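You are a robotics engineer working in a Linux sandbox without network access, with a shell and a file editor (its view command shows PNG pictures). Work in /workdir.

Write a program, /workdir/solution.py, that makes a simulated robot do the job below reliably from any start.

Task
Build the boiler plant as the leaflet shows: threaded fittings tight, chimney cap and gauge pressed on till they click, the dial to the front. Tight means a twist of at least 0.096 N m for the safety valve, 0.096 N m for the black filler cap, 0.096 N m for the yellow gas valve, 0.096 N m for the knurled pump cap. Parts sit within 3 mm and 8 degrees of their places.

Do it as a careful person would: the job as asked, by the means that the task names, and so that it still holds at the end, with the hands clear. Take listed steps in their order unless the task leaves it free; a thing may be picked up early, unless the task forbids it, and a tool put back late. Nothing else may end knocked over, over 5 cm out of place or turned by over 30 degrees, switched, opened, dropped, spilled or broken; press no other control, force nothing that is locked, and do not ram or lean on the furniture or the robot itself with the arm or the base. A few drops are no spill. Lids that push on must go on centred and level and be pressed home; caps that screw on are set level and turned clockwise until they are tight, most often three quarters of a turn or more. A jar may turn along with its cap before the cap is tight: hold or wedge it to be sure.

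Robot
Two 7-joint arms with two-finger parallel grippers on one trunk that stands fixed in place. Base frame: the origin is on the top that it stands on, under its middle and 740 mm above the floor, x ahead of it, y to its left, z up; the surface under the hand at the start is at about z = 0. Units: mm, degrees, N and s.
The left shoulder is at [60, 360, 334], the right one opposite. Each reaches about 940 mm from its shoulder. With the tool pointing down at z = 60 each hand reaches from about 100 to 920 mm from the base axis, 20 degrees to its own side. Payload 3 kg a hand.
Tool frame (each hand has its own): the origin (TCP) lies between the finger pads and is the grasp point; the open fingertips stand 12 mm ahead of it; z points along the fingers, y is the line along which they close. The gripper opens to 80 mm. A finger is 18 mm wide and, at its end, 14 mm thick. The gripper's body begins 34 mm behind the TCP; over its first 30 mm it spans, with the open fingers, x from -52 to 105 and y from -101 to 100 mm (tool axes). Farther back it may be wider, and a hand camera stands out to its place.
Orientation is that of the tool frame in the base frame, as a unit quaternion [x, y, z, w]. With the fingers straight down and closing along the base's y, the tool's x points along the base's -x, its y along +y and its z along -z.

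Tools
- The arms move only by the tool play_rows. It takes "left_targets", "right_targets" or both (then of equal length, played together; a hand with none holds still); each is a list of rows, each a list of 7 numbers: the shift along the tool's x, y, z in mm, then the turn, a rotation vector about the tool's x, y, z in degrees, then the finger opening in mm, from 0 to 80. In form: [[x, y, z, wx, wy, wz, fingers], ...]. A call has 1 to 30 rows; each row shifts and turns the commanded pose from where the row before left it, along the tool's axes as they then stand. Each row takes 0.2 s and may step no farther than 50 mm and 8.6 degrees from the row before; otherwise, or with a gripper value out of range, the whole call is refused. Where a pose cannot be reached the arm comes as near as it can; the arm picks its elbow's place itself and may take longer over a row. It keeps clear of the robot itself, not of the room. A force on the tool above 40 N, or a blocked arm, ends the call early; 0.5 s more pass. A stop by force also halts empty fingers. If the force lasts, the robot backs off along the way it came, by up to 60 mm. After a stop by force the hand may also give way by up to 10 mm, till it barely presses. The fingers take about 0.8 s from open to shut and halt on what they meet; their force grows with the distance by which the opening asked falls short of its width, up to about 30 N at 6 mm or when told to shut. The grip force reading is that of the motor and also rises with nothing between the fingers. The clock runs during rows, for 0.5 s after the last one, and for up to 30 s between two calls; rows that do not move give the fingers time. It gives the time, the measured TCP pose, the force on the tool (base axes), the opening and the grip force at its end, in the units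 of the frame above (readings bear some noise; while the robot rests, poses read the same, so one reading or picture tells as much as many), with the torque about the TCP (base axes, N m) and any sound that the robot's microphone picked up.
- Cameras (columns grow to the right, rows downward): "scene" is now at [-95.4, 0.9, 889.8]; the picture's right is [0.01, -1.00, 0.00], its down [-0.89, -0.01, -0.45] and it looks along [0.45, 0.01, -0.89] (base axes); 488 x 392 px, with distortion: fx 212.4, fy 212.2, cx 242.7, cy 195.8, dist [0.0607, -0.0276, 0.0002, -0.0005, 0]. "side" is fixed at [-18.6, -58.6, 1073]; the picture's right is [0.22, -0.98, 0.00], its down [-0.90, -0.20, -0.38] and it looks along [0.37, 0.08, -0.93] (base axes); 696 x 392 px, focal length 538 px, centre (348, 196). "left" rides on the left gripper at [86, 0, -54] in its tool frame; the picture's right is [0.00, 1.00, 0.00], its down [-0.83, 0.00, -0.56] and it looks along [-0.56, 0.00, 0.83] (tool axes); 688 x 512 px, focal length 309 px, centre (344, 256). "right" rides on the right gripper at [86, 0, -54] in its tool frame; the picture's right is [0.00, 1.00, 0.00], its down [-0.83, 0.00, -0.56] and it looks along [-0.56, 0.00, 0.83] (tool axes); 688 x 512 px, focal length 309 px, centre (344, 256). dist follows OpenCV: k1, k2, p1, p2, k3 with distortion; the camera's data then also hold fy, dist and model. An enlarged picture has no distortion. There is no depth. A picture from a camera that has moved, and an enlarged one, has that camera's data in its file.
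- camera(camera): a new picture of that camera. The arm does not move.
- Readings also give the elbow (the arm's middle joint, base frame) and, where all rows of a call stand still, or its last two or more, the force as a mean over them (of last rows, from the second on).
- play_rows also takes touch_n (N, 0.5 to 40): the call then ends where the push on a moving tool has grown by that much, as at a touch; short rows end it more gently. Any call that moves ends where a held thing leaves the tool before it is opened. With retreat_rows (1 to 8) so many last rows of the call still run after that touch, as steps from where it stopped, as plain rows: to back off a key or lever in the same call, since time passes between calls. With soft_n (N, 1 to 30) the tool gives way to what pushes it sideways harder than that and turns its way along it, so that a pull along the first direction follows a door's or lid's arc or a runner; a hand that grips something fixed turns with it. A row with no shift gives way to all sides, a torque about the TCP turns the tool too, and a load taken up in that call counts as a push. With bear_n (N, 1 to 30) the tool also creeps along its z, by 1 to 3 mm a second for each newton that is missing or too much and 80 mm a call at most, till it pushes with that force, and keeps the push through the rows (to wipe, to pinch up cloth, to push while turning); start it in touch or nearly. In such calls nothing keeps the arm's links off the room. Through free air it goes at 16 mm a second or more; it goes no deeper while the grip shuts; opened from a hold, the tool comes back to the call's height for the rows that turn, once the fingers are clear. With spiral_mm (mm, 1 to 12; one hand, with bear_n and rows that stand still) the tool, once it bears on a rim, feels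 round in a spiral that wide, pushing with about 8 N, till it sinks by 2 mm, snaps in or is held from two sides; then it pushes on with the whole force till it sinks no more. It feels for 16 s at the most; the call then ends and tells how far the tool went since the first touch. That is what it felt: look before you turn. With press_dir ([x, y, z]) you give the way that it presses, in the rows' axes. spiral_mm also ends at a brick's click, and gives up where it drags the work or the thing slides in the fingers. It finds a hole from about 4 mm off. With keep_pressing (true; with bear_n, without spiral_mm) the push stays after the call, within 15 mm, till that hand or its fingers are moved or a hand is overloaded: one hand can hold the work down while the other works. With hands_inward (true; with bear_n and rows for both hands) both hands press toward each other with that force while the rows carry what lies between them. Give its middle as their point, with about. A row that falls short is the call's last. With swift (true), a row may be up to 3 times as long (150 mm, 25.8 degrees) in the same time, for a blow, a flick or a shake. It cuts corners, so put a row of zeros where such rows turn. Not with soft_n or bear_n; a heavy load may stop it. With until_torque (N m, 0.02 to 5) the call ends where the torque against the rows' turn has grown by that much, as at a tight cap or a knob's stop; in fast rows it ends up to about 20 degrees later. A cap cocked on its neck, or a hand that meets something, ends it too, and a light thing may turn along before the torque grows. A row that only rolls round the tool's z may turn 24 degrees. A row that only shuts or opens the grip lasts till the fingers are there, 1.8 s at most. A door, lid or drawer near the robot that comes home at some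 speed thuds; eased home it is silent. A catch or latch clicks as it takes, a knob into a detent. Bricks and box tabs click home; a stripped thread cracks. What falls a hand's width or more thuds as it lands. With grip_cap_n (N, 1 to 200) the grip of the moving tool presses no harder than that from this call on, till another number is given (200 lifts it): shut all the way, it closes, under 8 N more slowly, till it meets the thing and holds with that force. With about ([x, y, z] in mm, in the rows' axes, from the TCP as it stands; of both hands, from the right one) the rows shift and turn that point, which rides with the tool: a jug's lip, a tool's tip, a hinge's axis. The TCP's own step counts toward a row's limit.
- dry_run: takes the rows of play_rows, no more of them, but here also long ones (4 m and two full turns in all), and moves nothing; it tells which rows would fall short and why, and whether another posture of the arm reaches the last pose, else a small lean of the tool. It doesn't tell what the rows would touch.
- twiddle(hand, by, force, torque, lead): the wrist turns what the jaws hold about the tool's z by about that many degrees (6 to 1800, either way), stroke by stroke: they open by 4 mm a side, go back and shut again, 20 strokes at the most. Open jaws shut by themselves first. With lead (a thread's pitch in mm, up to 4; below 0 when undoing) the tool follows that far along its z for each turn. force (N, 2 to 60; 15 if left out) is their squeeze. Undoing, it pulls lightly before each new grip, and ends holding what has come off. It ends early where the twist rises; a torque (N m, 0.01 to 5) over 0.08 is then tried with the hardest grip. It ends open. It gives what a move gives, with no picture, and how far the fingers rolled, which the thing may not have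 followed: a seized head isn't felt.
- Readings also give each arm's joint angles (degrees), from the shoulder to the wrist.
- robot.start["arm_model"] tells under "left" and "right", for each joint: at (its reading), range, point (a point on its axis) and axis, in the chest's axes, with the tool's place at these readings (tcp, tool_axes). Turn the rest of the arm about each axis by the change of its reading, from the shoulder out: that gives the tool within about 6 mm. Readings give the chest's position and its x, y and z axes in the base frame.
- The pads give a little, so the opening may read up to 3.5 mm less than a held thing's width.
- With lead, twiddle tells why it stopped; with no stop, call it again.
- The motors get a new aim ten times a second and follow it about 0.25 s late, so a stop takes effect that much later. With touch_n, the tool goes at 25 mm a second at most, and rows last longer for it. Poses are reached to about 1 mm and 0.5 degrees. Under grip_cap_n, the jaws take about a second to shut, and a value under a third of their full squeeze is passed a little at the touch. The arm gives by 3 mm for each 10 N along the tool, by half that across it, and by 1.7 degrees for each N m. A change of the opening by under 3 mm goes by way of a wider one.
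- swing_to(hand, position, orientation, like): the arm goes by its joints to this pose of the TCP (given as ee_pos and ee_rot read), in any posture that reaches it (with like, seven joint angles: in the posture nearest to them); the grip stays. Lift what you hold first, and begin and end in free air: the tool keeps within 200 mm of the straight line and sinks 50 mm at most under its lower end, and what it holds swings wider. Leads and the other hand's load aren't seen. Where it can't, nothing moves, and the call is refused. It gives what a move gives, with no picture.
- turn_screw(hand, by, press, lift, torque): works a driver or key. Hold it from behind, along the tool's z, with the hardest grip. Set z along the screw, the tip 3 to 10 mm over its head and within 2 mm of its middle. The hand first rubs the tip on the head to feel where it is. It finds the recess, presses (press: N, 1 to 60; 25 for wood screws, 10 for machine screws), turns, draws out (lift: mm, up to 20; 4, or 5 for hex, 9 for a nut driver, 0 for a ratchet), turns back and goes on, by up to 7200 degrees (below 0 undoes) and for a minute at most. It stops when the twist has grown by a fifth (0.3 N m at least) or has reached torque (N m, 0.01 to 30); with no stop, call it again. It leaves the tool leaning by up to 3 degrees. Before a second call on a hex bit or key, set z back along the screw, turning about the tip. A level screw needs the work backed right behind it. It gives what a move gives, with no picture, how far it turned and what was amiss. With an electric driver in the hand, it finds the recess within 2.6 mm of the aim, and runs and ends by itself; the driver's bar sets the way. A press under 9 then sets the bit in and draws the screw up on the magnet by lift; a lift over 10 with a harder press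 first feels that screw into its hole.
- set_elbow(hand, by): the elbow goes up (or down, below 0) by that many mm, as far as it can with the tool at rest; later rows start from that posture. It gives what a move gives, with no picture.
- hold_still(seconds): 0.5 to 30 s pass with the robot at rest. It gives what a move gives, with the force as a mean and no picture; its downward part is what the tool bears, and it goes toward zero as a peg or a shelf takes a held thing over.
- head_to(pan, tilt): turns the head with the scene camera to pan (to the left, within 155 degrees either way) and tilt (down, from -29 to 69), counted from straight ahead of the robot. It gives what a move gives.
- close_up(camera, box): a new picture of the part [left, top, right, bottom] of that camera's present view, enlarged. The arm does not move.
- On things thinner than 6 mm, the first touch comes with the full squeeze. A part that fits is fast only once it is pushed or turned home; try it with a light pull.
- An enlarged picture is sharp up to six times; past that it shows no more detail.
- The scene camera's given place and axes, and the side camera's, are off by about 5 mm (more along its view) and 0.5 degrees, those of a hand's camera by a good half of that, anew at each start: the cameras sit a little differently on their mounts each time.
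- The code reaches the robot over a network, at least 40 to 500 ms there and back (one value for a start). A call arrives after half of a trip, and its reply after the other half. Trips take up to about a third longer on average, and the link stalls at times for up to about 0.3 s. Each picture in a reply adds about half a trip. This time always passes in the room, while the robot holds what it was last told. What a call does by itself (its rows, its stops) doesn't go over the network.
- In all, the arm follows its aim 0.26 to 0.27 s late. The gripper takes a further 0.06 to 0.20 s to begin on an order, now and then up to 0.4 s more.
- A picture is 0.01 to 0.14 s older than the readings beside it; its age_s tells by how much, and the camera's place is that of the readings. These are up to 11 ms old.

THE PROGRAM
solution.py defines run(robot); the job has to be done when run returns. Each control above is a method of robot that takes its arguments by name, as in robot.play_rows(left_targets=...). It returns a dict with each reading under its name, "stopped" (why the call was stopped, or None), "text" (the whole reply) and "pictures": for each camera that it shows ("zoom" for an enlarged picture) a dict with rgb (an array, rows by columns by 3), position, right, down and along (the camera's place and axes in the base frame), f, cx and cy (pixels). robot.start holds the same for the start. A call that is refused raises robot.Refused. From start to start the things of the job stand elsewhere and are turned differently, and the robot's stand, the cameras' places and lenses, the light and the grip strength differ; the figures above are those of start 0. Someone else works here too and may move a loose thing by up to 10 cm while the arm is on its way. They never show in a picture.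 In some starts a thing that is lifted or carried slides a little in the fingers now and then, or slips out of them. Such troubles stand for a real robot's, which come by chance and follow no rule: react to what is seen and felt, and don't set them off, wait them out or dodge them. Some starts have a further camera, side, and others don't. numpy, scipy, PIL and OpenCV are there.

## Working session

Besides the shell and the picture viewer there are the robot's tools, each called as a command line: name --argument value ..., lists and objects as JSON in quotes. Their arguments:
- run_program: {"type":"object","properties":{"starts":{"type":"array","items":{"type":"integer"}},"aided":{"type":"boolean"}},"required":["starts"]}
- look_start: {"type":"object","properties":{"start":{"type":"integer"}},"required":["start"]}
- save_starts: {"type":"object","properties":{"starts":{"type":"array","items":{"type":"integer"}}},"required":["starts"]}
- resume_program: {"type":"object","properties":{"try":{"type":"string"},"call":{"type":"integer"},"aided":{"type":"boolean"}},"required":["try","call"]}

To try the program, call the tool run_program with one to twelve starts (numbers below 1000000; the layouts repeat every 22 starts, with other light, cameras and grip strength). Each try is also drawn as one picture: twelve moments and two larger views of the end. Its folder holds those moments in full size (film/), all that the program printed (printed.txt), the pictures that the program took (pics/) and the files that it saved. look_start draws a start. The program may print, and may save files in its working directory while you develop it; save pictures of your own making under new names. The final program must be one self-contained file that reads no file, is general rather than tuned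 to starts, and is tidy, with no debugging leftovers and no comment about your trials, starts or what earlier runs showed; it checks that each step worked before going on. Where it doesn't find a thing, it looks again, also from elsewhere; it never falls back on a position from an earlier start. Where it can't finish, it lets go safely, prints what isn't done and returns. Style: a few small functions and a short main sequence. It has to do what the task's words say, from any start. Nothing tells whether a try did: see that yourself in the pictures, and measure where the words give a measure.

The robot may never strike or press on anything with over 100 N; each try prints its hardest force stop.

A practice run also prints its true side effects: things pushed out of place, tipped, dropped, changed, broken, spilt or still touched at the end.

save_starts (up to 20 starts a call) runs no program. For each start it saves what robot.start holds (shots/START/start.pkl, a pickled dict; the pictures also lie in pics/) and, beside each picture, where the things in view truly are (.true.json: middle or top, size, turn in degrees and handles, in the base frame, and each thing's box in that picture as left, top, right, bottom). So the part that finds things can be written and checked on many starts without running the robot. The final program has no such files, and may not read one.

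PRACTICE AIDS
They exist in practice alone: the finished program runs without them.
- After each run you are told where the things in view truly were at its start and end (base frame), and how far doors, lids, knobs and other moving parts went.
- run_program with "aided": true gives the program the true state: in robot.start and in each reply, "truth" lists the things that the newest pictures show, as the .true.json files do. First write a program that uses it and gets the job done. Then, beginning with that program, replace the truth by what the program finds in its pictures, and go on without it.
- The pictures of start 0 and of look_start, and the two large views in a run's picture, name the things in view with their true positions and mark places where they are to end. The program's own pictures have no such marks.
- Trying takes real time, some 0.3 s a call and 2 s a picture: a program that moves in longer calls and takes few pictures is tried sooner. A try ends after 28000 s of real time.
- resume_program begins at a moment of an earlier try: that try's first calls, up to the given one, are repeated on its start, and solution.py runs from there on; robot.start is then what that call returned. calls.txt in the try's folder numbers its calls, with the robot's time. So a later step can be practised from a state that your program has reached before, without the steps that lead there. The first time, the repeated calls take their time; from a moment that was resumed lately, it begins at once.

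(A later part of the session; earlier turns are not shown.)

```bash
cd /workdir; cat src/20_kit.py src/40_arm.py
```

```text
# ---------------------------------------------------------------- the kit

class Thing:
    """Something on the table. Its pose is None until it has been found."""

    def __init__(self, name, *pieces, turns=1):
        self.name, self.shape, self.pose = name, Shape(*pieces), None
        self.twins = turn("z", np.arange(turns) * 360 / turns)

    @property
    def middle(self):
        return carry(self.pose, [self.shape.middle])[0]


class Part(Thing):
    """A part of the plant.

    grips: the pairs of faces that the pads can hold. holder: where its holder on the board has it.
    seat: the one or two things that it stands on, each with the point there that it comes to.
    depth: how far it goes in or over, and thread: how much of that by turning. finish: "screw" or "click".
    """

    def __init__(self, name, *pieces, grips, seat, depth, thread=0, finish=None, holder=None, turns=24):
        super().__init__(name, *pieces, turns=turns)
        self.grips, self.seat, self.depth, self.thread, self.finish = grips, seat, depth, thread, finish
        self.holder, self.hosts, self.round = holder, [host for host, _ in seat], turns > 2
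        self.built = self.fast = False

    @property
    def place(self):
        points = np.array([carry(host.pose, [point])[0] for host, point in self.seat])
        x, y, _ = points[1] - points[0] if len(points) > 1 else PLATE.pose[:3, 0]
        return frame(points.mean(0)) @ turn("z", np.degrees(np.arctan2(y, x)))


def faces(width, low, high, half_breadth=0, turned=HERE, x=0):
    """Pairs of faces to grip: the frame midway (y runs across them), the width, half the height and breadth."""
    return [(shift(x, 0, (low + high) / 2) @ T, width, (high - low) / 2, half_breadth) for T in turned.reshape(-1, 4, 4)]


def stud(material, radius, high):
    return lathe(material, [0, 0, radius - 1, 0, radius, 1, radius, high, 0, high], sides=16)


def nut(across, low, high, pose=HERE):
    return rod(BRASS, across / 2, low, high, pose, 6, 0.8)


def saddle(name, x):
    return Part(name, block(BLACK, 9.85, 29.75, 0, 34), lathe(STEEL, [3, 34, 3, 44.3, 1.5, 46, 0, 46], sides=16),
                grips=faces(19.7, 1, 33, 16, QUARTER) + faces(59.5, 1, 33, 9), seat=[(PLATE, (x, 45, 7.6))], depth=6, turns=2)


def pipe(name, colour, half, seat, holder):
    pieces = [rod(colour, 5.95, 9.7 - half, half - 9.7, shift(z=36) @ turn("y", 90))]
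    for side in (HERE, turn("z", 180)):
        leg = side @ shift(half)
        bend = [leg @ shift(-8.9, 0, 27.1) @ turn("y", -a) @ shift(8.9) for a in (0, 22.5, 45, 67.5, 90)]
        pieces += [lathe(BRASS, [0, 0, 1.75, 0, 2.85, 1, 2.85, 8], leg, 16), nut(11.4, 7.65, 16, leg),
                   sweep(COPPER, 2.46, [leg @ shift(z=15)] + bend + [bend[-1] @ shift(z=2)])]
    grips = (faces(11.9, 36, 36, half - 10, turn("x", np.add.outer([0, 90], range(-26, 27, 13)).ravel()))
             + faces(11.4, 8, 15.5, 3, QUARTER, half) + faces(2 * half + 4.9, 17, 31, 0, QUARTER))
    return Part(name, *pieces, grips=grips, seat=seat, depth=8, holder=holder @ QUARTER, turns=2)


def boiler_pieces():
    along = shift(z=28.4) @ turn("y", 90)
    pieces = [rod(LAGGING, 28.45, -81.7, 81.7, along, 36), socket(COPPER, 6.3, 0.8, 13.6, 3.5, shift(-19, -39.1)),
              rod(COPPER, 3.5, 15, 35, shift(-19, 0, 7.7) @ turn("x", 90), 12)]
    pieces += [lathe(BRASS, [28.4, x - 2.5, 28.75, x - 2.5, 28.75, x + 2.5, 28.4, x + 2.5], along, 36)
               for x in (-79.1, -46, 28, 79.1)]
    for end in (HERE, turn("z", 180)):
        pieces += [lathe(COPPER, [28, 81.7, 28, 88, 26, 90, 0, 90], end @ along, 36),
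                   block(BRASS, 8, 19.85, 0, 4, end @ shift(88.2)), block(BRASS, 4.2, 14, 4, 11.4, end @ shift(88.2)),
                   lathe(BRASS, [3.35, 0, 9.5, 0, 9.5, 4.2, 3.35, 4.2, 3.35, 0], end @ shift(102))]
    for x, r in ((-68, 9), (9, 10)):
        pieces += [lathe(BRASS, [14, 52, 14, 58.9, r, 58.9], shift(x)),
                   lathe(COPPER, [r, 58.9, r, 70.1, r - 2.3, 72.4, 0, 72.4], shift(x))]
    return pieces + [socket(COPPER, 7.8, 55, 65.7, hole, shift(x)) for x, hole in ((-28, 4.3), (45, 4.3), (76, 3.85))]


RIM = [3.67, 8, 3.67, 13.7, 1.4, 13.7, 0, 12.3, 0, 8]
POCKETS = [(-102, 45, 10.45, 30.45), (102, 45, 10.45, 30.45), (0, 45, 66.45, 17.45), (-90, -54.1, 25.45, 25.45),
           (25, -58, 52.45, 12.45)]
RINGS = [(-125, 85, 4.2), (-125, 25, 4.2), (-55, 85, 3.8), (-55, 25, 4.2), (-55, -35, 3.9), (31, -92, 5.2),
         (35, 91.5, 3.2), (35, 38.5, 3.2), (115, 87, 3.2), (115, 23, 3.2), (115, -33, 3.2), (115, -77, 3.2)]
PAGE = shift(0, -75, 5.5) @ turn("x", 60) @ shift(y=150)

PLATE = Thing("bedplate", block(ENAMEL, 139.4, 89.3, 0, 7.6), block(BRASS, 35, 6, 7.9, 8.1, shift(65, -14)),
              *[fence(STEEL, a, b, RIM, shift(x, y)) for x, y, a, b in POCKETS],
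              lathe(STEEL, np.add(RIM, [22.4, 0] * 5), shift(113.2, -58), 48))
BOARD = Thing("plain board", block(WOOD, 164.6, 119.55, 0, 10))
RACK = Thing("board with holders", block(WOOD, 164.6, 119.55, 0, 10),
             *[lathe(WOOD, [r + 5.7, 10, r + 5.7, 18.2, r, 18.2, r, 10], shift(x, y), 16) for x, y, r in RINGS])
LEAFLET = Thing("leaflet", fence(PAPER, 211, 150, [0, -1, 0, 0, -150, 0], PAGE), block(GREEN, 211, 150, -4, -1, PAGE),
                block(GREEN, 211, 78, 0, 4))

LEFT_SADDLE, RIGHT_SADDLE = saddle("left saddle", -102), saddle("right saddle", 102)
BURNER = Part("burner", fence(BRASS, 65.5, 16.8, [-16.8, 0, 0, 0, 0, 19.7, -4, 19.7]),
              block(WHITE, 61.1, 13.2, 19.7, 19.9), socket(BRASS, 6.3, 7, 47.6, 3.5, shift(-56, -46.1)),
              rod(BRASS, 3.9, 16, 41, shift(-56, 0, 11.8) @ turn("x", 90), 12),
              grips=faces(33.6, 1, 19, 25), seat=[(PLATE, (0, 45, 8))], depth=6, turns=1)
BOILER = Part("boiler", *boiler_pieces(), grips=faces(56.9, 28.4, 28.4, 20),
              seat=[(LEFT_SADDLE, (0, 0, 34.8)), (RIGHT_SADDLE, (0, 0, 34.8))], depth=12, turns=1)
FILLER = Part("filler cap", stud(STEEL, 3.9, 6.9),
              lathe(BLACK, [0, 6.9, 8.6, 6.9, 9.65, 7.9, 9.65, 18.8, 8.35, 20.2, 0, 20.2]),
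              grips=faces(19.3, 8, 18.8), seat=[(BOILER, (45, 0, 58.8))], depth=7, thread=3, finish="screw",
              holder=shift(-125, 25, 11.3))
SAFETY = Part("safety valve", stud(BRASS, 4, 6.7), nut(16, 6.7, 17.2), rod(STEEL, 1.25, 37, 43, sides=12),
              lathe(BRASS, [6, 17.2, 6, 33.2, 6.9, 33.2, 6.9, 37.1, 0, 37.1]),
              grips=faces(13.8, 27, 37) + faces(18.4, 7.5, 16.5), seat=[(BOILER, (-28, 0, 59))], depth=7, thread=3, finish="screw",
              holder=shift(-125, 85, 11.5))
DIAL = shift(z=40.2) @ turn("x", 90)
GAUGE = Part("gauge", stud(BRASS, 3.5, 8), nut(12.9, 8, 16.2), lathe(BRASS, [3.8, 16.2, 3.8, 24.5], sides=16),
             lathe(BRASS, [0, -7, 15, -7, 16.4, -5.6, 16.4, 5.7, 16.9, 5.7, 16.9, 6.4, 15, 6.4], DIAL, 32),
             lathe(WHITE, [15, 6.4, 0, 6.4], DIAL, 32),
             grips=faces(13.4, 30, 51, 10) + faces(33.4, 40.2, 40.2, 6, turn("y", range(-50, 51, 25)) @ QUARTER),
             seat=[(BOILER, (76, 0, 57.7))], depth=8, finish="click", holder=shift(-55, 85, 10.2), turns=1)
CHIMNEY = Part("chimney", lathe(BLACK, [9.3, 0, 11.9, 0, 11.9, 52.1, 10.5, 52.1, 10.5, 59, 9.5, 60, 8.5, 60, 9.3, 0]),
               grips=faces(23.8, 26, 52), seat=[(BOILER, (-68, 0, 59.5))], depth=13.5)
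DOME = Part("dome", lathe(BRASS, [0, 14, 10.4, 14, 10.4, 0, 15, 0] + [
    v for a in np.radians(range(0, 91, 15)) for v in (15 * np.cos(a), 18.3 + 11.8 * np.sin(a))]),
    grips=faces(30, 1, 19), seat=[(BOILER, (9, 0, 58.9))], depth=13.5)
CHIMNEY_CAP = Part("chimney cap", lathe(COPPER, [11, 0, 13.4, 0, 13.4, 9.25, 15.3, 12.2, 15.3, 13.2, 12, 14.15,
                                                 11, 14.15, 11, 0]),
                   grips=faces(30.6, 9, 14) + faces(26.8, 0.5, 9), seat=[(CHIMNEY, (0, 0, 51.9))], depth=8, finish="click")
WATER = Part("water tank", lathe(BLUE, [0, 0, 22, 0, 22, 35, 20, 37.6, 6, 40], sides=36),
             socket(BRASS, 6.3, 39, 47.6, 3.5), grips=faces(44, 12, 35), seat=[(PLATE, (113.2, -58, 8))], depth=6)
PUMP = Part("pump", block(COPPER, 51.8, 11.8, 0, 19), socket(COPPER, 7.2, 19, 28.7, 4, shift(-8)),
            socket(COPPER, 8.4, 19, 41.5, 5.35, shift(21)),
            *[socket(COPPER, 6.3, 19, 47.6, 3.45, shift(x)) for x in (-44, 44)],
            grips=faces(23.6, 1, 18.5, 25) + faces(37.7, 25, 41.5, 0, QUARTER, 31.45),
            seat=[(PLATE, (25, -58, 8.5))], depth=6, turns=1)
GAS = Part("gas tank", block(RED, 24.8, 24.8, 0, 6), lathe(RED, [23, 6, 23, 43.3, 20, 48.5, 7, 53], sides=36),
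           socket(BRASS, 7.85, 51, 60.5, 4.3), socket(BRASS, 6.3, 29.7, 47.6, 3.5, shift(34)),
           rod(BRASS, 3.1, 22, 29, shift(z=33.2) @ turn("y", 90), 12),
           grips=faces(46, 8, 43, 0, turn("z", range(-60, 61, 15))), seat=[(PLATE, (-90, -54.1, 8.5))],
           depth=6, turns=1)
WING = Part("wing valve", stud(STEEL, 3.55, 7.4), rod(STEEL, 6.1, 7.4, 19, bevel=1.05), grips=faces(12.2, 8.5, 18) + faces(7.1, 1, 7),
            seat=[(PUMP, (-8, 0, 20.7))], depth=8, holder=shift(-55, -35, 10.8))
PUMP_CAP = Part("pump cap", lathe(BRASS, [0, 22, 7.6, 22, 7.6, 0, 11.4, 0, 11.4, 12.3, 11.7, 12.3, 11.7, 23.5,
                                          10.5, 25.2, 0, 25.2]),
                grips=faces(23.4, 8, 23.5), seat=[(PUMP, (-8, 0, 20.5))], depth=20, thread=3, finish="screw")
GAS_VALVE = Part("gas valve", stud(BRASS, 4, 6.6), nut(13, 6.6, 14.1), lathe(STEEL, [3.4, 14.1, 3.4, 21.1], sides=16),
                 lathe(YELLOW, [0, 21.1, 10.6, 21.1, 11.7, 22.1, 11.7, 29.4, 10.35, 30.7, 0, 30.7]),
                 grips=faces(23.4, 22, 29.4), seat=[(GAS, (0, 0, 53.9))], depth=7, thread=3, finish="screw",
                 holder=shift(-55, 25, 11.6))
RAM = Part("pump ram", stud(STEEL, 5, 30.2), lathe(BLACK, [5, 30.2, 8, 33.2, 8, 43.3, 6.5, 46.3, 0, 46.3]),
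           grips=faces(16, 33.2, 43.3), seat=[(PUMP, (21, 0, 19))], depth=22.5, holder=shift(31, -92, 10))
GAS_PIPE = pipe("yellow pipe", YELLOW, 26.5, [(GAS, (34, 0, 40)), (BURNER, (-56, -46.1, 40))], shift(35, 65, 10.6))
FEED_PIPE = pipe("white pipe", WHITE, 32, [(PUMP, (-44, 0, 40)), (BOILER, (-19, -39.1, 6))], shift(115, 55, 10.6))
WATER_PIPE = pipe("blue pipe", BLUE, 22, [(PUMP, (44, 0, 40)), (WATER, (0, 0, 40))], shift(115, -55, 10.6))

FURNITURE = [BOARD, RACK, LEAFLET, PLATE]
PARTS = [LEFT_SADDLE, RIGHT_SADDLE, BURNER, BOILER, FILLER, SAFETY, CHIMNEY, DOME, GAUGE, CHIMNEY_CAP, PUMP, WATER,
         GAS, WING, PUMP_CAP, GAS_VALVE, RAM, GAS_PIPE, FEED_PIPE, WATER_PIPE]


def standing():
    """The things whose places on the table are known."""
    return [thing for thing in FURNITURE + PARTS if thing.pose is not None]


def loose():
    return [part for part in PARTS if part.pose is not None and not part.built]


@contextmanager
def posed(poses):
    """For a thought's length, parts have these poses; afterwards all are as they were."""
    before = [part.pose for part in PARTS]
    for part, pose in poses.items():
        part.pose = pose
    try:
        yield
    finally:
        for part, pose in zip(PARTS, before):
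            part.pose = pose


# ---------------------------------------------------------------- the arms

ARMS, READINGS = [], {}
TOOL_DOWN, HUB = turn("y", 180), np.array([420, 0])


class Trouble(Exception):
    """A step did not work out."""


class OutOfReach(Trouble):
    """The arm has no way to bring what it holds to a goal."""


class Lost(Trouble):
    """A thing is no longer where it was known to be; its pose tells where to begin looking."""

    def __init__(self, thing):
        super().__init__(f"the {thing.name} is not where it was")
        self.thing = thing


def paced(path, step=45):
    """Poses along a path, a row apart, eased at both ends."""
    far, turned = apart(path[:-1], path[1:])
    way = np.r_[0, np.cumsum(np.maximum(far / step, turned / 8) + 1e-6)]
    count = np.arange(int(way[-1]) + 3) + 0.5
    pace = np.minimum(np.minimum(count, count[::-1]), 2)
    at = np.interp(np.cumsum(pace) / pace.sum() * way[-1], way, np.arange(len(path)))
    k = np.minimum(at.astype(int), len(path) - 2)
    return blend(path[k], path[k + 1], at - k)


def ball_gap(balls, others):
    """The least gap between each set of balls (x, y, z, radius) and some others."""
    between = np.linalg.norm(balls[..., None, :3] - others[:, :3], axis=-1) - balls[..., None, 3] - others[:, 3]
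    return between.min((-1, -2))


class Arm:
    """One arm with its gripper and camera, and the part that it holds (with that part's pose in the hand)."""

    def __init__(self, robot, side):
        model, chest = robot.start["arm_model"][side], np.array(robot.start["chest position"])
        self.robot, self.side, self.opening, self.load, self.hold = robot, side, 80.0, None, None
        self.sign = 1 if side == "left" else -1
        self.zero, (self.low, self.high) = np.array(model["at"]), np.transpose(model["range"])
        self.high[3] += 3  # by swinging its elbow the arm reaches as far in as if it could fold a little more
        self.joints, self.axes = model["point"] + chest, unit(np.array(model["axis"]))
        self.tool, self.mount = frame(model["tcp"] + chest, np.transpose(model["tool_axes"])), HERE
        self.home = shift(370, 580 * self.sign, 360) @ turn("z", 35 * self.sign) @ TOOL_DOWN
        self.refused, self.trail = [], self.pose[None]

    def reads(self, name):
        return np.array(READINGS[f"{self.side}_{name}"], float)

    @property
    def pose(self):
        return frame(self.reads("ee_pos"), Rotation.from_quat(self.reads("ee_rot")).as_matrix())

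    @property
    def other(self):
        return ARMS[ARMS[0] is self]

    @property
    def parked(self):
        return apart(self.pose, self.home)[0] < 20

    def links(self, angles):
        """How each link has moved from the model's posture at these joint angles."""
        turned = spin(((angles - self.zero)[..., None] * self.axes).reshape(-1, 3)).reshape(-1, 7, 4, 4)
        links = frame(self.joints) @ turned @ frame(-self.joints)
        for k in range(1, 7):
            links[:, k] = links[:, k - 1] @ links[:, k]
        return links

    def solve(self, poses):
        """Joint angles for each pose, and their strain: 0 is easy, from 10 on the pose is out of reach."""
        toward = poses[:, :3, 3] - 207 * poses[:, :3, 2] - self.joints[0]
        bearing = np.degrees(np.arctan2(toward[:, 1], toward[:, 0]))
        upright = poses[:, :2, 1] * [-1, 1] - poses[:, 1::-1, 0]
        roll = (self.sign * (np.degrees(np.arctan2(*upright.T)) - bearing) + 225) % 360 - 225
        easy = np.column_stack([-self.sign * bearing, np.tile([5, 0, 120, 0, 60], (len(poses), 1)), roll.clip(-200, 110)])
        angles = easy.copy()
        for left in range(14, -1, -1):
            links = self.links(angles)
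            tool = links[:, 6] @ self.tool
            miss = np.c_[(poses - tool)[:, :3, 3] / 7, rotvec(poses @ inv(tool))]
            axes, points = ((links[..., :3, :3] @ v[..., None])[..., 0] for v in (self.axes, self.joints))
            lever = np.radians(np.cross(axes, tool[:, None, :3, 3] - points - links[..., :3, 3])) / 7
            rates = np.concatenate([lever, axes], 2)
            ease = (easy - angles) * [0.1, 0, 0.3, 0, 0.1, 0, 0] * (left > 4)
            pull = np.linalg.solve(rates.transpose(0, 2, 1) @ rates + 0.003 * np.eye(6),
                                   miss[..., None] - rates.transpose(0, 2, 1) @ ease[..., None])
            step = (rates @ pull)[..., 0] + ease
            angles += step / np.maximum(abs(step).max(1, keepdims=True) / 25, 1)
            angles = angles.clip(self.low + 3, self.high - [3, 3, 3, 0, 3, 3, 3])
        spare = np.minimum(angles - self.low, self.high - angles)
        spare[:, 3] = np.minimum(spare[:, 3], angles[:, 3] - 30)
        strain = (np.maximum(1 - spare / 20, 0) ** 2).sum(1) * 8 + (angles[:, [2, 4]] ** 2).sum(1) / 8000
        return angles, strain + 100 * (np.linalg.norm(miss, axis=1) > 0.3)

    def balls(self, angles):
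        """Balls (x, y, z, radius) that fill out the arm: upper arm, forearm, wrist, then the hand."""
        links = self.links(angles)
        joints = (links[..., :3, :3] @ self.joints[..., None])[..., 0] + links[..., :3, 3]
        chain = np.array([[2, 2, 0, 0], [0, 4, 0, 0], [0, 0, 4, 0], [0, 0, 3, 1], [0, 0, 2, 2], [0, 0, 1, 3], [0, 0, 0, 4]])
        hand = carry(links[:, 6] @ self.tool, [(0, 0, -205), (0, 0, -135), (0, -62, -90), (0, 62, -70), (0, 0, -70),
                                               (88, 0, -66), (0, -35, -12), (0, 35, -12)])
        centres = np.concatenate([chain / 4 @ joints[:, [1, 2, 3, 4]], hand], 1)
        radii = [75, 75, 75, 70, 70, 70, 70, 62, 52, 62, 52, 52, 32, 34, 34]
        return np.concatenate([centres, np.broadcast_to(np.c_[radii], (len(links), len(radii), 1))], 2)

    @property
    def body(self):
        return self.balls(self.reads("joint angles"))[0]

    @property
    def solids(self):
        return [(PALM, self.pose)] + [(FINGER, pose) for pose in self.pose @ finger_poses(self.reads("opening"))]

    def strain(self, poses, relief):
        """Joint angles and strain for each pose, counting how near the arm comes to things, the wall and the robot."""
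        angles, strain = self.solve(poses)
        balls = self.balls(angles)
        around = balls[:, 2:8, None, :3] + balls[:, 2:8, None, 3:] * spread(14)
        posts = post_room(around[:, -1]) - 10
        shoulder = ball_gap(balls, np.array([[*self.other.joints[1], 138]]))
        strain += np.maximum(24 - np.min([posts, shoulder, wall_room(balls)], axis=0), 0) / 3
        for pose in self.refused[-15:]:
            far, turned = apart(poses, pose)
            strain += 12 * np.exp(-(far / 40) ** 2 - (turned / 20) ** 2)
        return angles, strain + np.maximum(relief.depth(around).max((1, 2)) + 20, 0) / 2

    def rows(self, poses, short=True):
        """The rows that lead through these poses; if they are to be short, long steps are split."""
        poses = np.array([self.pose, *poses])
        far, turned = apart(poses[:-1], poses[1:])
        counts = (short * np.maximum(far / 49, turned / 8.5)).astype(int) + 1
        k, nth = repeated(counts)
        poses = np.array([poses[0], *blend(poses[k], poses[k + 1], (nth + 1) / counts[k])])
        steps = inv(poses[:-1]) @ poses[1:]
        return np.c_[steps[:, :3, 3], rotvec(steps), np.full(len(steps), self.opening)].tolist()

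    def play(self, rows, **options):
        """Plays rows of any number; tells why they stopped, if they did."""
        for first in range(0, len(rows), 30):
            READINGS.update(self.robot.play_rows(**{f"{self.side}_targets": rows[first:first + 30]}, **options))
            note_play(self, rows, options)  # dev
            part = self.load
            if part and part.finish == "click" and "snap" in READINGS["text"]:
                part.fast = True
            if part and self.reads("opening") < 2:
                self.load, part.pose = None, self.pose @ self.hold
                raise Lost(part)
            if READINGS["stopped"]:
                return READINGS["stopped"]

    def follow(self, poses, **options):
        return self.play(self.rows(poses), **options)

    def go(self, goal, step=45, **options):
        """Moves straight to a pose."""
        return self.follow(paced(np.array([self.pose, goal]), step), **options)

    def grip(self, opening, **options):
        self.opening = float(opening)
        self.play([[0.0] * 6 + [self.opening]], **options)
        return self.reads("opening")

    def route(self, goal, relief, pull, start=None):
        """A way to a pose: up, across clear of the posts and all else, drawn toward the table's middle, and down."""
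        now = self.reads("joint angles") if start is None else self.solve(start[None])[0][0]
        start, share = self.pose if start is None else start, np.linspace(-0.15, 1.15, 66).clip(0, 1)
        angles = now + share[:, None] * (self.solve(goal[None])[0] - now)
        path = self.links(angles)[:, 6] @ self.tool
        path = path @ blend(inv(path[0]) @ start, inv(path[-1]) @ goal, share)
        points, inward = hand_points(self.opening), HUB - path[:, :2, 3]
        if self.load:
            points = np.concatenate([points, carry(self.hold, self.load.shape.cloud[::10])])
        push = np.outer(np.maximum(25 - wall_room(self.balls(angles)), 0), [-1, 0])
        push += pull * inward / np.linalg.norm(inward, axis=1, keepdims=True).clip(200)
        for post in POSTS[[0, 1, -1]]:
            room = post_room(carry(path, points[::6]), [post])
            push += unit(path[:, :2, 3] - post[:2]) * np.maximum(65 - room, 0)[:, None]
        path[:, :2, 3] += push * np.interp(np.arange(66), [0, 7, 58, 65], [0, 1, 1, 0])[:, None]
        moved = carry(path, points)
        lowest = 30 if self.load else 80
        height = path[:, 2, 3] + np.maximum(relief.depth(moved) + 16, lowest - moved[..., 2]).max(1).clip(0)
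        path[:, 2, 3] = np.minimum(np.maximum.accumulate(height), np.maximum.accumulate(height[::-1])[::-1])
        legs = [np.array([start, path[0]]), path, np.array([path[-1], goal])]
        return np.concatenate([paced(leg) for leg in legs if leg is path or apart(*leg)[0] > 0.5])

    def way_to(self, goal, relief, beyond=(), before=()):
        """The most direct way to a pose that the robot says it could go, after some poses and on to some others."""
        for pull in (0, 70, 150):
            path = self.route(goal, relief, pull, *before[-1:])
            rows = self.rows([*before, *path[::-(len(path) // 27 + 1)][::-1], *beyond], short=False)
            reply = self.robot.dry_run(**{f"{self.side}_targets": rows})["text"]
            note_dry(self, reply, [goal, *beyond][-1], len(rows), pull)  # dev
            if "short" not in reply:
                return path
        self.refused.append([goal, *beyond][-1])
        return None

    def drive(self, path):
        """Follows a way, if there is one, and tells whether it got to its end; if not, it goes back."""
        if path is None:
            return False
        self.trail = np.array([self.pose, *path])
        stopped = self.follow(path)
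        note("travel", self.side, *apart(self.pose, path[-1]), self.reads("joint angles").round())  # dev
        if not stopped and np.less(apart(self.pose, path[-1]), (12, 3)).all():
            return True
        self.withdraw()
        self.refused.append(path[-1])
        return False

    def withdraw(self):
        """Goes back the way that it last came."""
        far, turned = apart(self.trail, self.pose)
        self.follow(paced(np.array([self.pose, *self.trail[np.argmin(far + 5 * turned)::-1]])))

    def park(self, relief):
        """Goes to its own side, high over the table; where no way leads there, it first goes back."""
        if not self.parked and not self.drive(self.way_to(self.home, relief)):
            self.withdraw()
            self.follow(self.route(self.home, relief, 70))
```

```bash
cd /workdir; cat src/70_skills.py src/90_main.py
```

```text
# ---------------------------------------------------------------- taking, setting and fastening parts

SEATED = play(1.5, 0.5, 0.4, 1)
STILL, TIGHT, MOST_TURNING = [[0.0] * 7], 0.12, 2000


def near_its_place(part, within=10):
    return all(host is PLATE or host.built for host in part.hosts) and apart(part.pose, part.place)[0] < within


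def nearest_twin(part, pose, to):
    twins = pose @ part.twins
    return twins[apart(twins, to)[1].argmin()]


def best_fit(part, starts, stiffness, views, reaches):
    """Gives a part the pose, fitted from one of these starts, that its outline bears out best; returns how well."""
    fits = []
    for part.pose in starts:
        fits.append((fit_outlines(stiffness, views, reaches)[part][0], part.pose))
    support, part.pose = max(fits, key=lambda fit: fit[0])
    return support


def fit_askew(part, views):
    """Fits a part that may be somewhat shifted, tilted or turned from where it is thought to be."""
    steps = np.r_[np.zeros((1, 6)), np.diag([4, 4, 4, 10, 10, 18]), -np.diag([4, 4, 4, 10, 10, 18])]
    best_fit(part, nudge(part.pose, steps, part.middle), {part: LOOSE}, views, (5, 3, 1.5))
    return fit_outlines({part: LOOSE}, views, (2, 1))[part][0]


def sits(part, views):
    """Whether the pictures show a part at its place, or on its thread above it. If so, it is given that pose."""
    if not near_its_place(part):
        return False
    believed = part.pose
    starts = believed, nearest_twin(part, shift(z=part.thread * (not part.fast)) @ part.place, believed)
    support = best_fit(part, starts, {part: play(2, 2, 2, 3), **dict.fromkeys(part.hosts, SEATED)}, views, (3, 2, 1))
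    pose, askew = part.pose, fit_askew(part, views) if support < 0.33 else 0
    if askew > support + 0.06:
        support, pose = askew, part.pose
    error = inv(nearest_twin(part, part.place, pose)) @ pose
    (x, y, z), turned = error[:3, 3], np.linalg.norm(rotvec(error) * [1, 1, not part.round])
    highest = 1.6 if part.fast else 2.2 + part.thread
    good = support > (0.18 if part.fast else 0.23) and np.hypot(x, y) < 2.2 and -2.5 < z < highest and turned < 5
    note("sits" if good else "SITS NOT", part.name, support, error[:3, 3], rotvec(error) * [1, 1, not part.round], askew)  # dev
    part.pose = pose if good else believed
    return good


def right_way_round(part, views):
    """Turns a part end for end if its whole outline speaks for that: a stud is too small to tell by colours."""
    poses, fits = part.pose @ frame(part.shape.heart) @ SIDES[:2] @ frame(-part.shape.heart), []
    if Relief([part]).depth(carry(poses[1], part.shape.corners), 0).max() < 5:
        for part.pose in poses:
            support, length = fit_outlines({part: play(1, 1, 1, 1)}, views, (2, 1), most=2000)[part]
            fits.append(((support - 0.15) * length, part.pose))
        note("  flip", [round(fit[0]) for fit in fits])  # dev
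        part.pose = max(fits, key=lambda fit: fit[0])[1]


def settle(part, views):
    """Settles the pose of a loose part from close pictures of it."""
    expected, part.pose = part.pose, None
    for view in views:
        read_colours(view, standing())
    if not (views and settle_on(part, expected, views)):
        part.pose = expected
        if not views or fit_askew(part, views) < 0.3 or explained(part, part.pose[None], views)[0] < -0.03 * part.shape.area:
            part.pose = expected
            raise Lost(part)
        part.trust = fit_outlines({part: LOOSE}, views, (1,))[part][0], -9.0  # dev
    right_way_round(part, views)
    if angle(part.pose[:3, 2], UP) < 4:
        part.pose = frame(part.middle) @ turn("z", rotvec(part.pose)[2]) @ frame(-part.shape.middle)
        fit_outlines({part: play(3, 3, 0.3, 10)}, views, (2, 1))
    note("inspect", part.name, "%.2f %.2f" % part.trust, part.middle.round(), "tilt %.0f" % angle(part.pose[:3, 2], UP), off(part, expected))  # dev


def clear_of(part, hold):
    """The step back along the tool that frees the open fingers of a part."""
    inside = carry(hold, part.shape.cloud)
    return shift(z=inside[abs(inside[:, 0]) < 15, 2].min() - 22)


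def way_over(arm, goal, relief, before=()):
    """A way to bring the held part over a goal, if there is one, and the tool's pose for each height over it."""
    for _ in range(3 if len(arm.load.twins) > 1 else 1):
        twist, cost = stance(arm, arm.load, arm.hold, arm.width, goal, relief)

        def above(height):
            return shift(z=height) @ goal.pose() @ twist @ inv(arm.hold)

        path = arm.way_to(above(goal.depth + 22), relief, [above(0)], before) if cost < BARRED + 60 else None
        if path is not None:
            break
    return path, above


def can_carry(part, grasp):
    """Whether the hand that is over a part could take it on to the grasp's goal."""
    arm, tool = grasp.arm, part.pose @ grasp.pose
    arm.load, arm.hold, arm.width = part, inv(grasp.pose), grasp.width
    path, _ = way_over(arm, grasp.goal, Relief([part]), [tool, shift(z=25) @ tool])
    arm.load = None
    if path is None:
        arm.refused.append(tool)
    return path is not None


def come_over(part, choose_grasp, whim):
    """Brings a hand over a part, set for the first chosen grasp that its arm can see through; none if there is none."""
    for more in range(8):
        grasp = choose_grasp(part, whim + more // 3)
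        if not grasp:
            break
        note("PLAN", part.name, grasp.cost, grasp.arm.side, grasp.width, grasp.opening, grasp.pose[:3, 3], "lean %.0f" % angle((part.pose @ grasp.pose)[:3, 2], -UP), [h.name for h in grasp.goal.hosts] if grasp.goal else grasp.stroke)  # dev
        arm, tool, relief = grasp.arm, part.pose @ grasp.pose, Relief()
        arm.other.park(relief)
        arm.opening = grasp.opening
        if arm.drive(arm.way_to(tool @ clear_of(part, inv(grasp.pose)), relief, [tool])):
            if not grasp.goal or can_carry(part, grasp):
                return grasp
    note("NOGRASP", part.name, part.middle.round())  # dev
    return None


def take_hold(part, grasp, views):
    """Makes sure that the part is still under the hand, and closes the fingers on it."""
    arm, back, expected = grasp.arm, clear_of(part, inv(grasp.pose)), part.pose
    view, near = View(arm, part.middle, part.shape.radius + 12), play(3, 1, 1, 0.1 if part.round else 3)
    support, length = fit_outlines({part: near}, [view], (3, 1.5))[part]
    note("hover", part.name, support, length, off(part, expected))  # dev
    if support < 0.17 and length > 20:
        part.pose = expected
        raise Lost(part)
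    fit_outlines({part: near}, views + [view], (2, 1))
    goal = part.pose @ grasp.pose
    arm.go(goal @ back @ shift(z=6), 5)
    if arm.go(goal, 5, touch_n=5) and apart(arm.pose, goal)[0] > 3:
        arm.go(arm.pose @ back)
        raise Trouble(f"the hand met something on its way to the {part.name}")
    x, y, z = (inv(arm.pose) @ goal)[:3, 3]
    arm.width, arm.hold = arm.grip(0), shift(x, 0, z) @ inv(grasp.pose)
    note("gripped", part.name, arm.width, grasp.width, x, y, z, arm.reads("grip_force"))  # dev
    if not -4.5 < arm.width - grasp.width < 2.5:
        let_go(arm, part, max(grasp.opening, min(arm.width + 6, 80)))
        raise Trouble(f"the fingers did not close on the {part.name} as they should")


def let_go(arm, part, opening=None):
    arm.load = None
    arm.grip(opening or arm.reads("opening") + RELEASE[1] + 1)
    arm.go(arm.pose @ clear_of(part, arm.hold), 10)


def lift(arm, part):
    """Lifts the held part, unless it slips or is fast to something; one that is clicked on is turned to its heading."""
    on_its_place = bool(part.finish) and near_its_place(part, 6)
    start, arm.origin, arm.load, part.pose = arm.pose, part.pose, part, None
    stuck = arm.go(shift(z=25) @ start, 5, touch_n=3 if on_its_place else 12)
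    part.fast = bool(stuck) and on_its_place and part.finish == "click"
    if stuck or abs(arm.reads("opening") - arm.width) > 3.5:
        arm.go(start, 3, **({} if stuck else {"touch_n": 3}))
        if part.fast and not part.round:
            arm.follow(arc(arm.pose, part.place[:3, 3], rotvec(arm.origin @ inv(part.place))[2]), until_torque=0.1)
        part.pose = arm.pose @ arm.hold if stuck else arm.origin
        let_go(arm, part, min(arm.width + RELEASE[1] + 1, 80))
        raise Trouble(f"the {part.name} does not come away with the hand")


def sight_load(arm, goal, helped, reaches):
    """Finds how the held part lies in the hand, where it may have slid, and where its hosts are."""
    part, expected = arm.load, arm.pose @ arm.hold
    centre = (goal.pose()[:3, 3] + UP * goal.depth + carry(expected, [part.shape.middle])[0]) / 2
    views = [View(each, centre, part.shape.radius + 25) for each in ([arm, arm.other] if helped else [arm])]
    before = {host: host.pose for host in goal.hosts}  # dev
    in_hand, fits = play((3, 0.4), 3, (1.5, 6), 2, arm.pose), []
    for down, swing in itertools.product((0, 7, 14), (0, -14, 14)):
        part.pose = shift(z=-down) @ arm.pose @ turn("y", swing) @ arm.hold
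        fits.append((fit_outlines({part: in_hand}, views, reaches, most=200)[part][0] - 0.004 * (down + abs(swing)), part.pose))
        if fits[0][0] > 0.42 or len(reaches) < 3:
            break
    part.pose = max(fits, key=lambda fit: fit[0])[1]
    support = fit_outlines({part: in_hand, **dict.fromkeys(goal.hosts, SEATED)}, views, reaches)
    note("sight", part.name, "%.2f %d" % support[part], len(views), len(fits), (inv(arm.pose) @ part.pose @ inv(expected) @ arm.pose)[:3, 3], rotvec(inv(arm.pose) @ part.pose @ inv(expected) @ arm.pose), *["| %.2f %s" % (support[h][0], off(h, before[h])) for h in goal.hosts])  # dev
    arm.hold, part.pose = inv(arm.pose) @ part.pose if support[part][0] > 0.17 else arm.hold, None
    for host in goal.hosts:
        if support[host][0] < 0.17 and support[host][1] > 40:
            raise Lost(host)


def line_up(arm, goal, above):
    """Brings the held part right over its goal, as both hands' cameras see it."""
    arm.go(above(goal.depth + 12), 4, touch_n=4)
    mouth = goal.pose()[:3, 3] + UP * (goal.depth + 3)
    helped = close_look(mouth, arm.load.shape.radius + 25, [(arm.pose @ LENS)[:3, 3]], arms=[arm.other],
                        targets=mouth + np.outer([0, 15], UP))
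    try:
        sight_load(arm, goal, helped, (6, 3, 1.5, 1))
        arm.go(above(goal.depth + 5), 4)
        sight_load(arm, goal, helped, (2, 1))
    finally:
        if helped:
            arm.other.withdraw()
    arm.go(above(goal.depth + 1.5), 3)


def insert(arm, goal, above):
    """Lowers the held part into or onto its goal, feeling for it if need be; tells whether it went home."""
    part = arm.load
    arm.go(above(-2), 2, touch_n=5)
    down = (-arm.pose[2, :3]).tolist()
    note("lowered", part.name, (arm.pose - above(0))[:3, 3])  # dev
    if (arm.pose - above(0))[2, 3] > 2:
        arm.play(STILL * 10, bear_n=8, spiral_mm=3, press_dir=down)
        note("spiral", part.name, (arm.pose - above(0))[:3, 3])  # dev
    home = (arm.pose - above(0))[2, 3] < 2.2
    if home and goal.finish == "click":
        for force in (10, 16, 24):
            if force == 10 or not part.fast:
                arm.play(STILL * 6, bear_n=force, press_dir=down)
        return part.fast
    if home and goal.finish == "screw":
        arm.follow(arc(arm.pose, goal.pose()[:3, 3], 15), until_torque=0.1)
    return home or part.fast


def put(arm, goal):
    """Brings the held part to its goal, sets it there and lets go."""
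    part, (path, above) = arm.load, way_over(arm, goal, Relief())
    if not arm.drive(path):
        raise OutOfReach(f"the {arm.side} arm cannot bring the {part.name} where it should")
    if goal.hosts:
        for _ in range(3):
            line_up(arm, goal, above)
            if insert(arm, goal, above):
                break
            arm.go(shift(z=goal.depth + 16) @ arm.pose, 5)
        else:
            raise Trouble(f"the {part.name} does not go home")
    else:
        arm.go(above(-5), 3, touch_n=3)
    part.pose = arm.pose @ arm.hold
    let_go(arm, part)


def arc(pose, centre, degrees):
    """Poses, a row apart, that turn a pose clockwise about the upright through a point."""
    angles = np.linspace(0, -degrees, max(int(abs(degrees) / 7.5) + 2, 5 * (degrees > 0)))[1:]
    return nudge(pose, np.outer(angles, [0, 0, 0, 0, 0, 1]), centre)


def tighten(part, views, whim):
    """Turns a part on its thread, stroke by stroke, till three of the last five meet more than the twist asked for early on."""
    grasp = come_over(part, turning_grasp, whim)
    if not grasp:
        raise Trouble(f"there is no room to turn the {part.name}")
    take_hold(part, grasp, views)
    arm, centre, start, resisted = grasp.arm, part.pose[:3, 3], part.pose @ grasp.pose, []
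    for number in range(MOST_TURNING // grasp.stroke):
        stopped = arm.follow(arc(arm.pose, centre, grasp.stroke), until_torque=TIGHT)
        turned = rotvec(start @ inv(arm.pose))[2]
        resisted.append("torque" in (stopped or "") and turned < max(0.6 * grasp.stroke, 25))
        note("stroke", number, turned, "T", arm.reads("torque")[2], "F", arm.reads("wrist_force"), sum(resisted[-5:]))  # dev
        if sum(resisted[-5:]) == 3:
            part.fast = True
            break
        back = arm.rows(arc(nudge(start, [0, 0, 0, 0, 0, -turned], centre), centre, -turned))
        arm.play([[*row[:6], grasp.opening] for row in STILL + back] + STILL)
    MARGIN_TEST(arm, grasp, start, centre, turned)  # dev
    let_go(arm, part, grasp.opening)
    if not part.fast:
        raise Trouble(f"the {part.name} does not come tight")


# ---------------------------------------------------------------- the job

SURVEY_POINTS = np.array([(230, -430, 0), (490, -400, 0), (440, -130, 0), (220, -150, 0),
                          (220, 150, 0), (440, 130, 0), (490, 430, 0), (230, 470, 0)])


def survey_table():
    return survey(SURVEY_POINTS, 100, [290, 340], [52, 62], 2)


def find_everything():
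    """Finds the boards, the leaflet and the bedplate from high up, then the parts from nearer."""
    views = survey(np.array([(360, 270, 0), (360, -270, 0)]), 280, [420, 480], [55, 65, 75], 3)
    find_furniture(views)
    views += survey_table()
    for view in views:
        read_colours(view, [])
    LEAFLET.pose = improve(LEAFLET, LEAFLET.pose[None], views, [8, 15, 0, 0, 0, 2])[0][0]
    fit_outlines(dict.fromkeys(FURNITURE, FLAT), views, [8, 4, 2], play(3, 3, 0.3, 0.3), 200)
    find_parts(PARTS, views)


def search(part):
    """Looks for a part round where it last was, then for all loose parts on the whole table."""
    spot, part.pose, part.built = part.middle * [1, 1, 0], None, False
    views = survey([spot], 85, [250, 300], [50, 62, 74], 5)
    if not views or not find_parts([part], views, spot[:2] - 150, spot[:2] + 150):
        part.pose = None
        find_parts([part] + [each for each in loose() if not near_its_place(each)], views + survey_table())
    note("SEARCHED", part.name, spot.round(), part.middle.round(), "%.2f %.2f" % part.trust)  # dev


def check_plant():
    """Finds the bedplate anew, with what is built on it, and unticks the parts that no longer sit right."""
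    built, before = [part for part in PARTS if part.built], PLATE.pose
    views = survey([PLATE.middle + 30 * UP], 85, [290, 340], [45, 60], 4)
    if fit_outlines({PLATE: FLAT}, views, (6, 3, 1.5))[PLATE][0] < 0.27:
        find_plate(views)
    for part in built:
        part.pose = PLATE.pose @ inv(before) @ part.pose
    note("CHECK plate", off(PLATE, before))  # dev
    for part in built:
        if not (part is WING and PUMP_CAP.built or sits(part, views)):
            part.built = sits(part, look_at(part.middle, part.shape.radius + 18, [part]))


def move(part, views, choose_grasp, whim):
    """Takes a loose part where the chosen grasp leads; tells whether there was one."""
    settle(part, views)
    grasp = come_over(part, choose_grasp, whim)
    if grasp:
        take_hold(part, grasp, views)
        lift(grasp.arm, part)
        put(grasp.arm, grasp.goal)
    return grasp


def advance(part, setbacks):
    """Looks at a part and does what is due: ticks it off, tightens it or moves it. Returns what is in its way."""
    views = look_at(part.middle, part.shape.radius + 18, [part])
    if not sits(part, views) or part.finish == "click" and not part.fast:
        if not move(part, views, grasp_aside if setbacks % 4 == 3 else next_grasp, setbacks):
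            return blockers(part, setbacks)
    elif part.finish == "screw" and not part.fast:
        tighten(part, views, setbacks)
    else:
        part.built = True
        for arm in ARMS:
            arm.refused.clear()
    return []


def set_back():
    """Sets a part that is still held down again as it lay: where it was taken from, else at a free spot."""
    for arm in [arm for arm in ARMS if arm.load]:
        for pose in [arm.origin, *laid_down(arm.load, [frame(rot=arm.origin[:3, :3])])]:
            with suppress(OutOfReach):
                return put(arm, Goal(lambda: pose, [], 8, None))
        raise Trouble(f"the {arm.load.name} cannot be set down")


def attempt(step, *arguments):
    """Runs a step; after trouble, frees the hands and finds what has gone astray. Tells whether all went well."""
    try:
        step(*arguments)
        return True
    except Trouble as trouble:
        note("TROUBLE", trouble)  # dev
        lost = [trouble.thing] if isinstance(trouble, Lost) else []
    try:
        set_back()
    except Lost as trouble:
        lost.append(trouble.thing)
    if lost:
        check_plant()
    for thing in lost:
        if thing in PARTS and not thing.built:
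            search(thing)
    return False


def set_aside(part, whim):
    if not move(part, look_at(part.middle, part.shape.radius + 18, [part]), partial(grasp_aside, anyhow=True), whim):
        raise Trouble(f"the {part.name} cannot be moved aside")


def clear_away(parts):
    """Moves these parts out of the way; one that resists is tried again after the others."""
    for whim in range(3):
        parts = [part for part in parts if not attempt(set_aside, part, whim)]


def build_step(part, tries):
    clear_away(advance(part, max(tries - 2, 0)))


def build():
    """Fits the parts in the leaflet's order, till a last look at the whole finds each in its place."""
    tries = Counter()
    if not LEFT_SADDLE.built:  # dev
        clear_away([part for part in PARTS if in_the_way(part)])
    while not all(part.built for part in PARTS):
        part = next(part for part in PARTS if not part.built)
        if tries[part] > 14:
            raise Trouble(f"the {part.name} could not be fitted")
        attempt(build_step, part, tries[part])
        tries[part] += 1
        checkpoint(part)  # dev
        if all(part.built for part in PARTS):
            check_plant()


def run(robot):
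    robot = Counted(robot)  # dev
    READINGS.update(robot.start)
    ARMS[:] = [Arm(robot, "left"), Arm(robot, "right")]
    try:
        if not resume(robot):  # dev
            find_everything()
            checkpoint(None)  # dev
        build()
    except (Trouble, robot.Refused) as trouble:
        print("Stopped:", trouble)
        with suppress(Trouble, robot.Refused):
            set_back()
    for arm in ARMS:
        with suppress(Trouble, robot.Refused):
            arm.park(Relief(floor=85))
    undone = [part.name for part in PARTS if not part.built]
    print("Not done: " + ", ".join(undone) if undone else "The boiler plant is built.")
```

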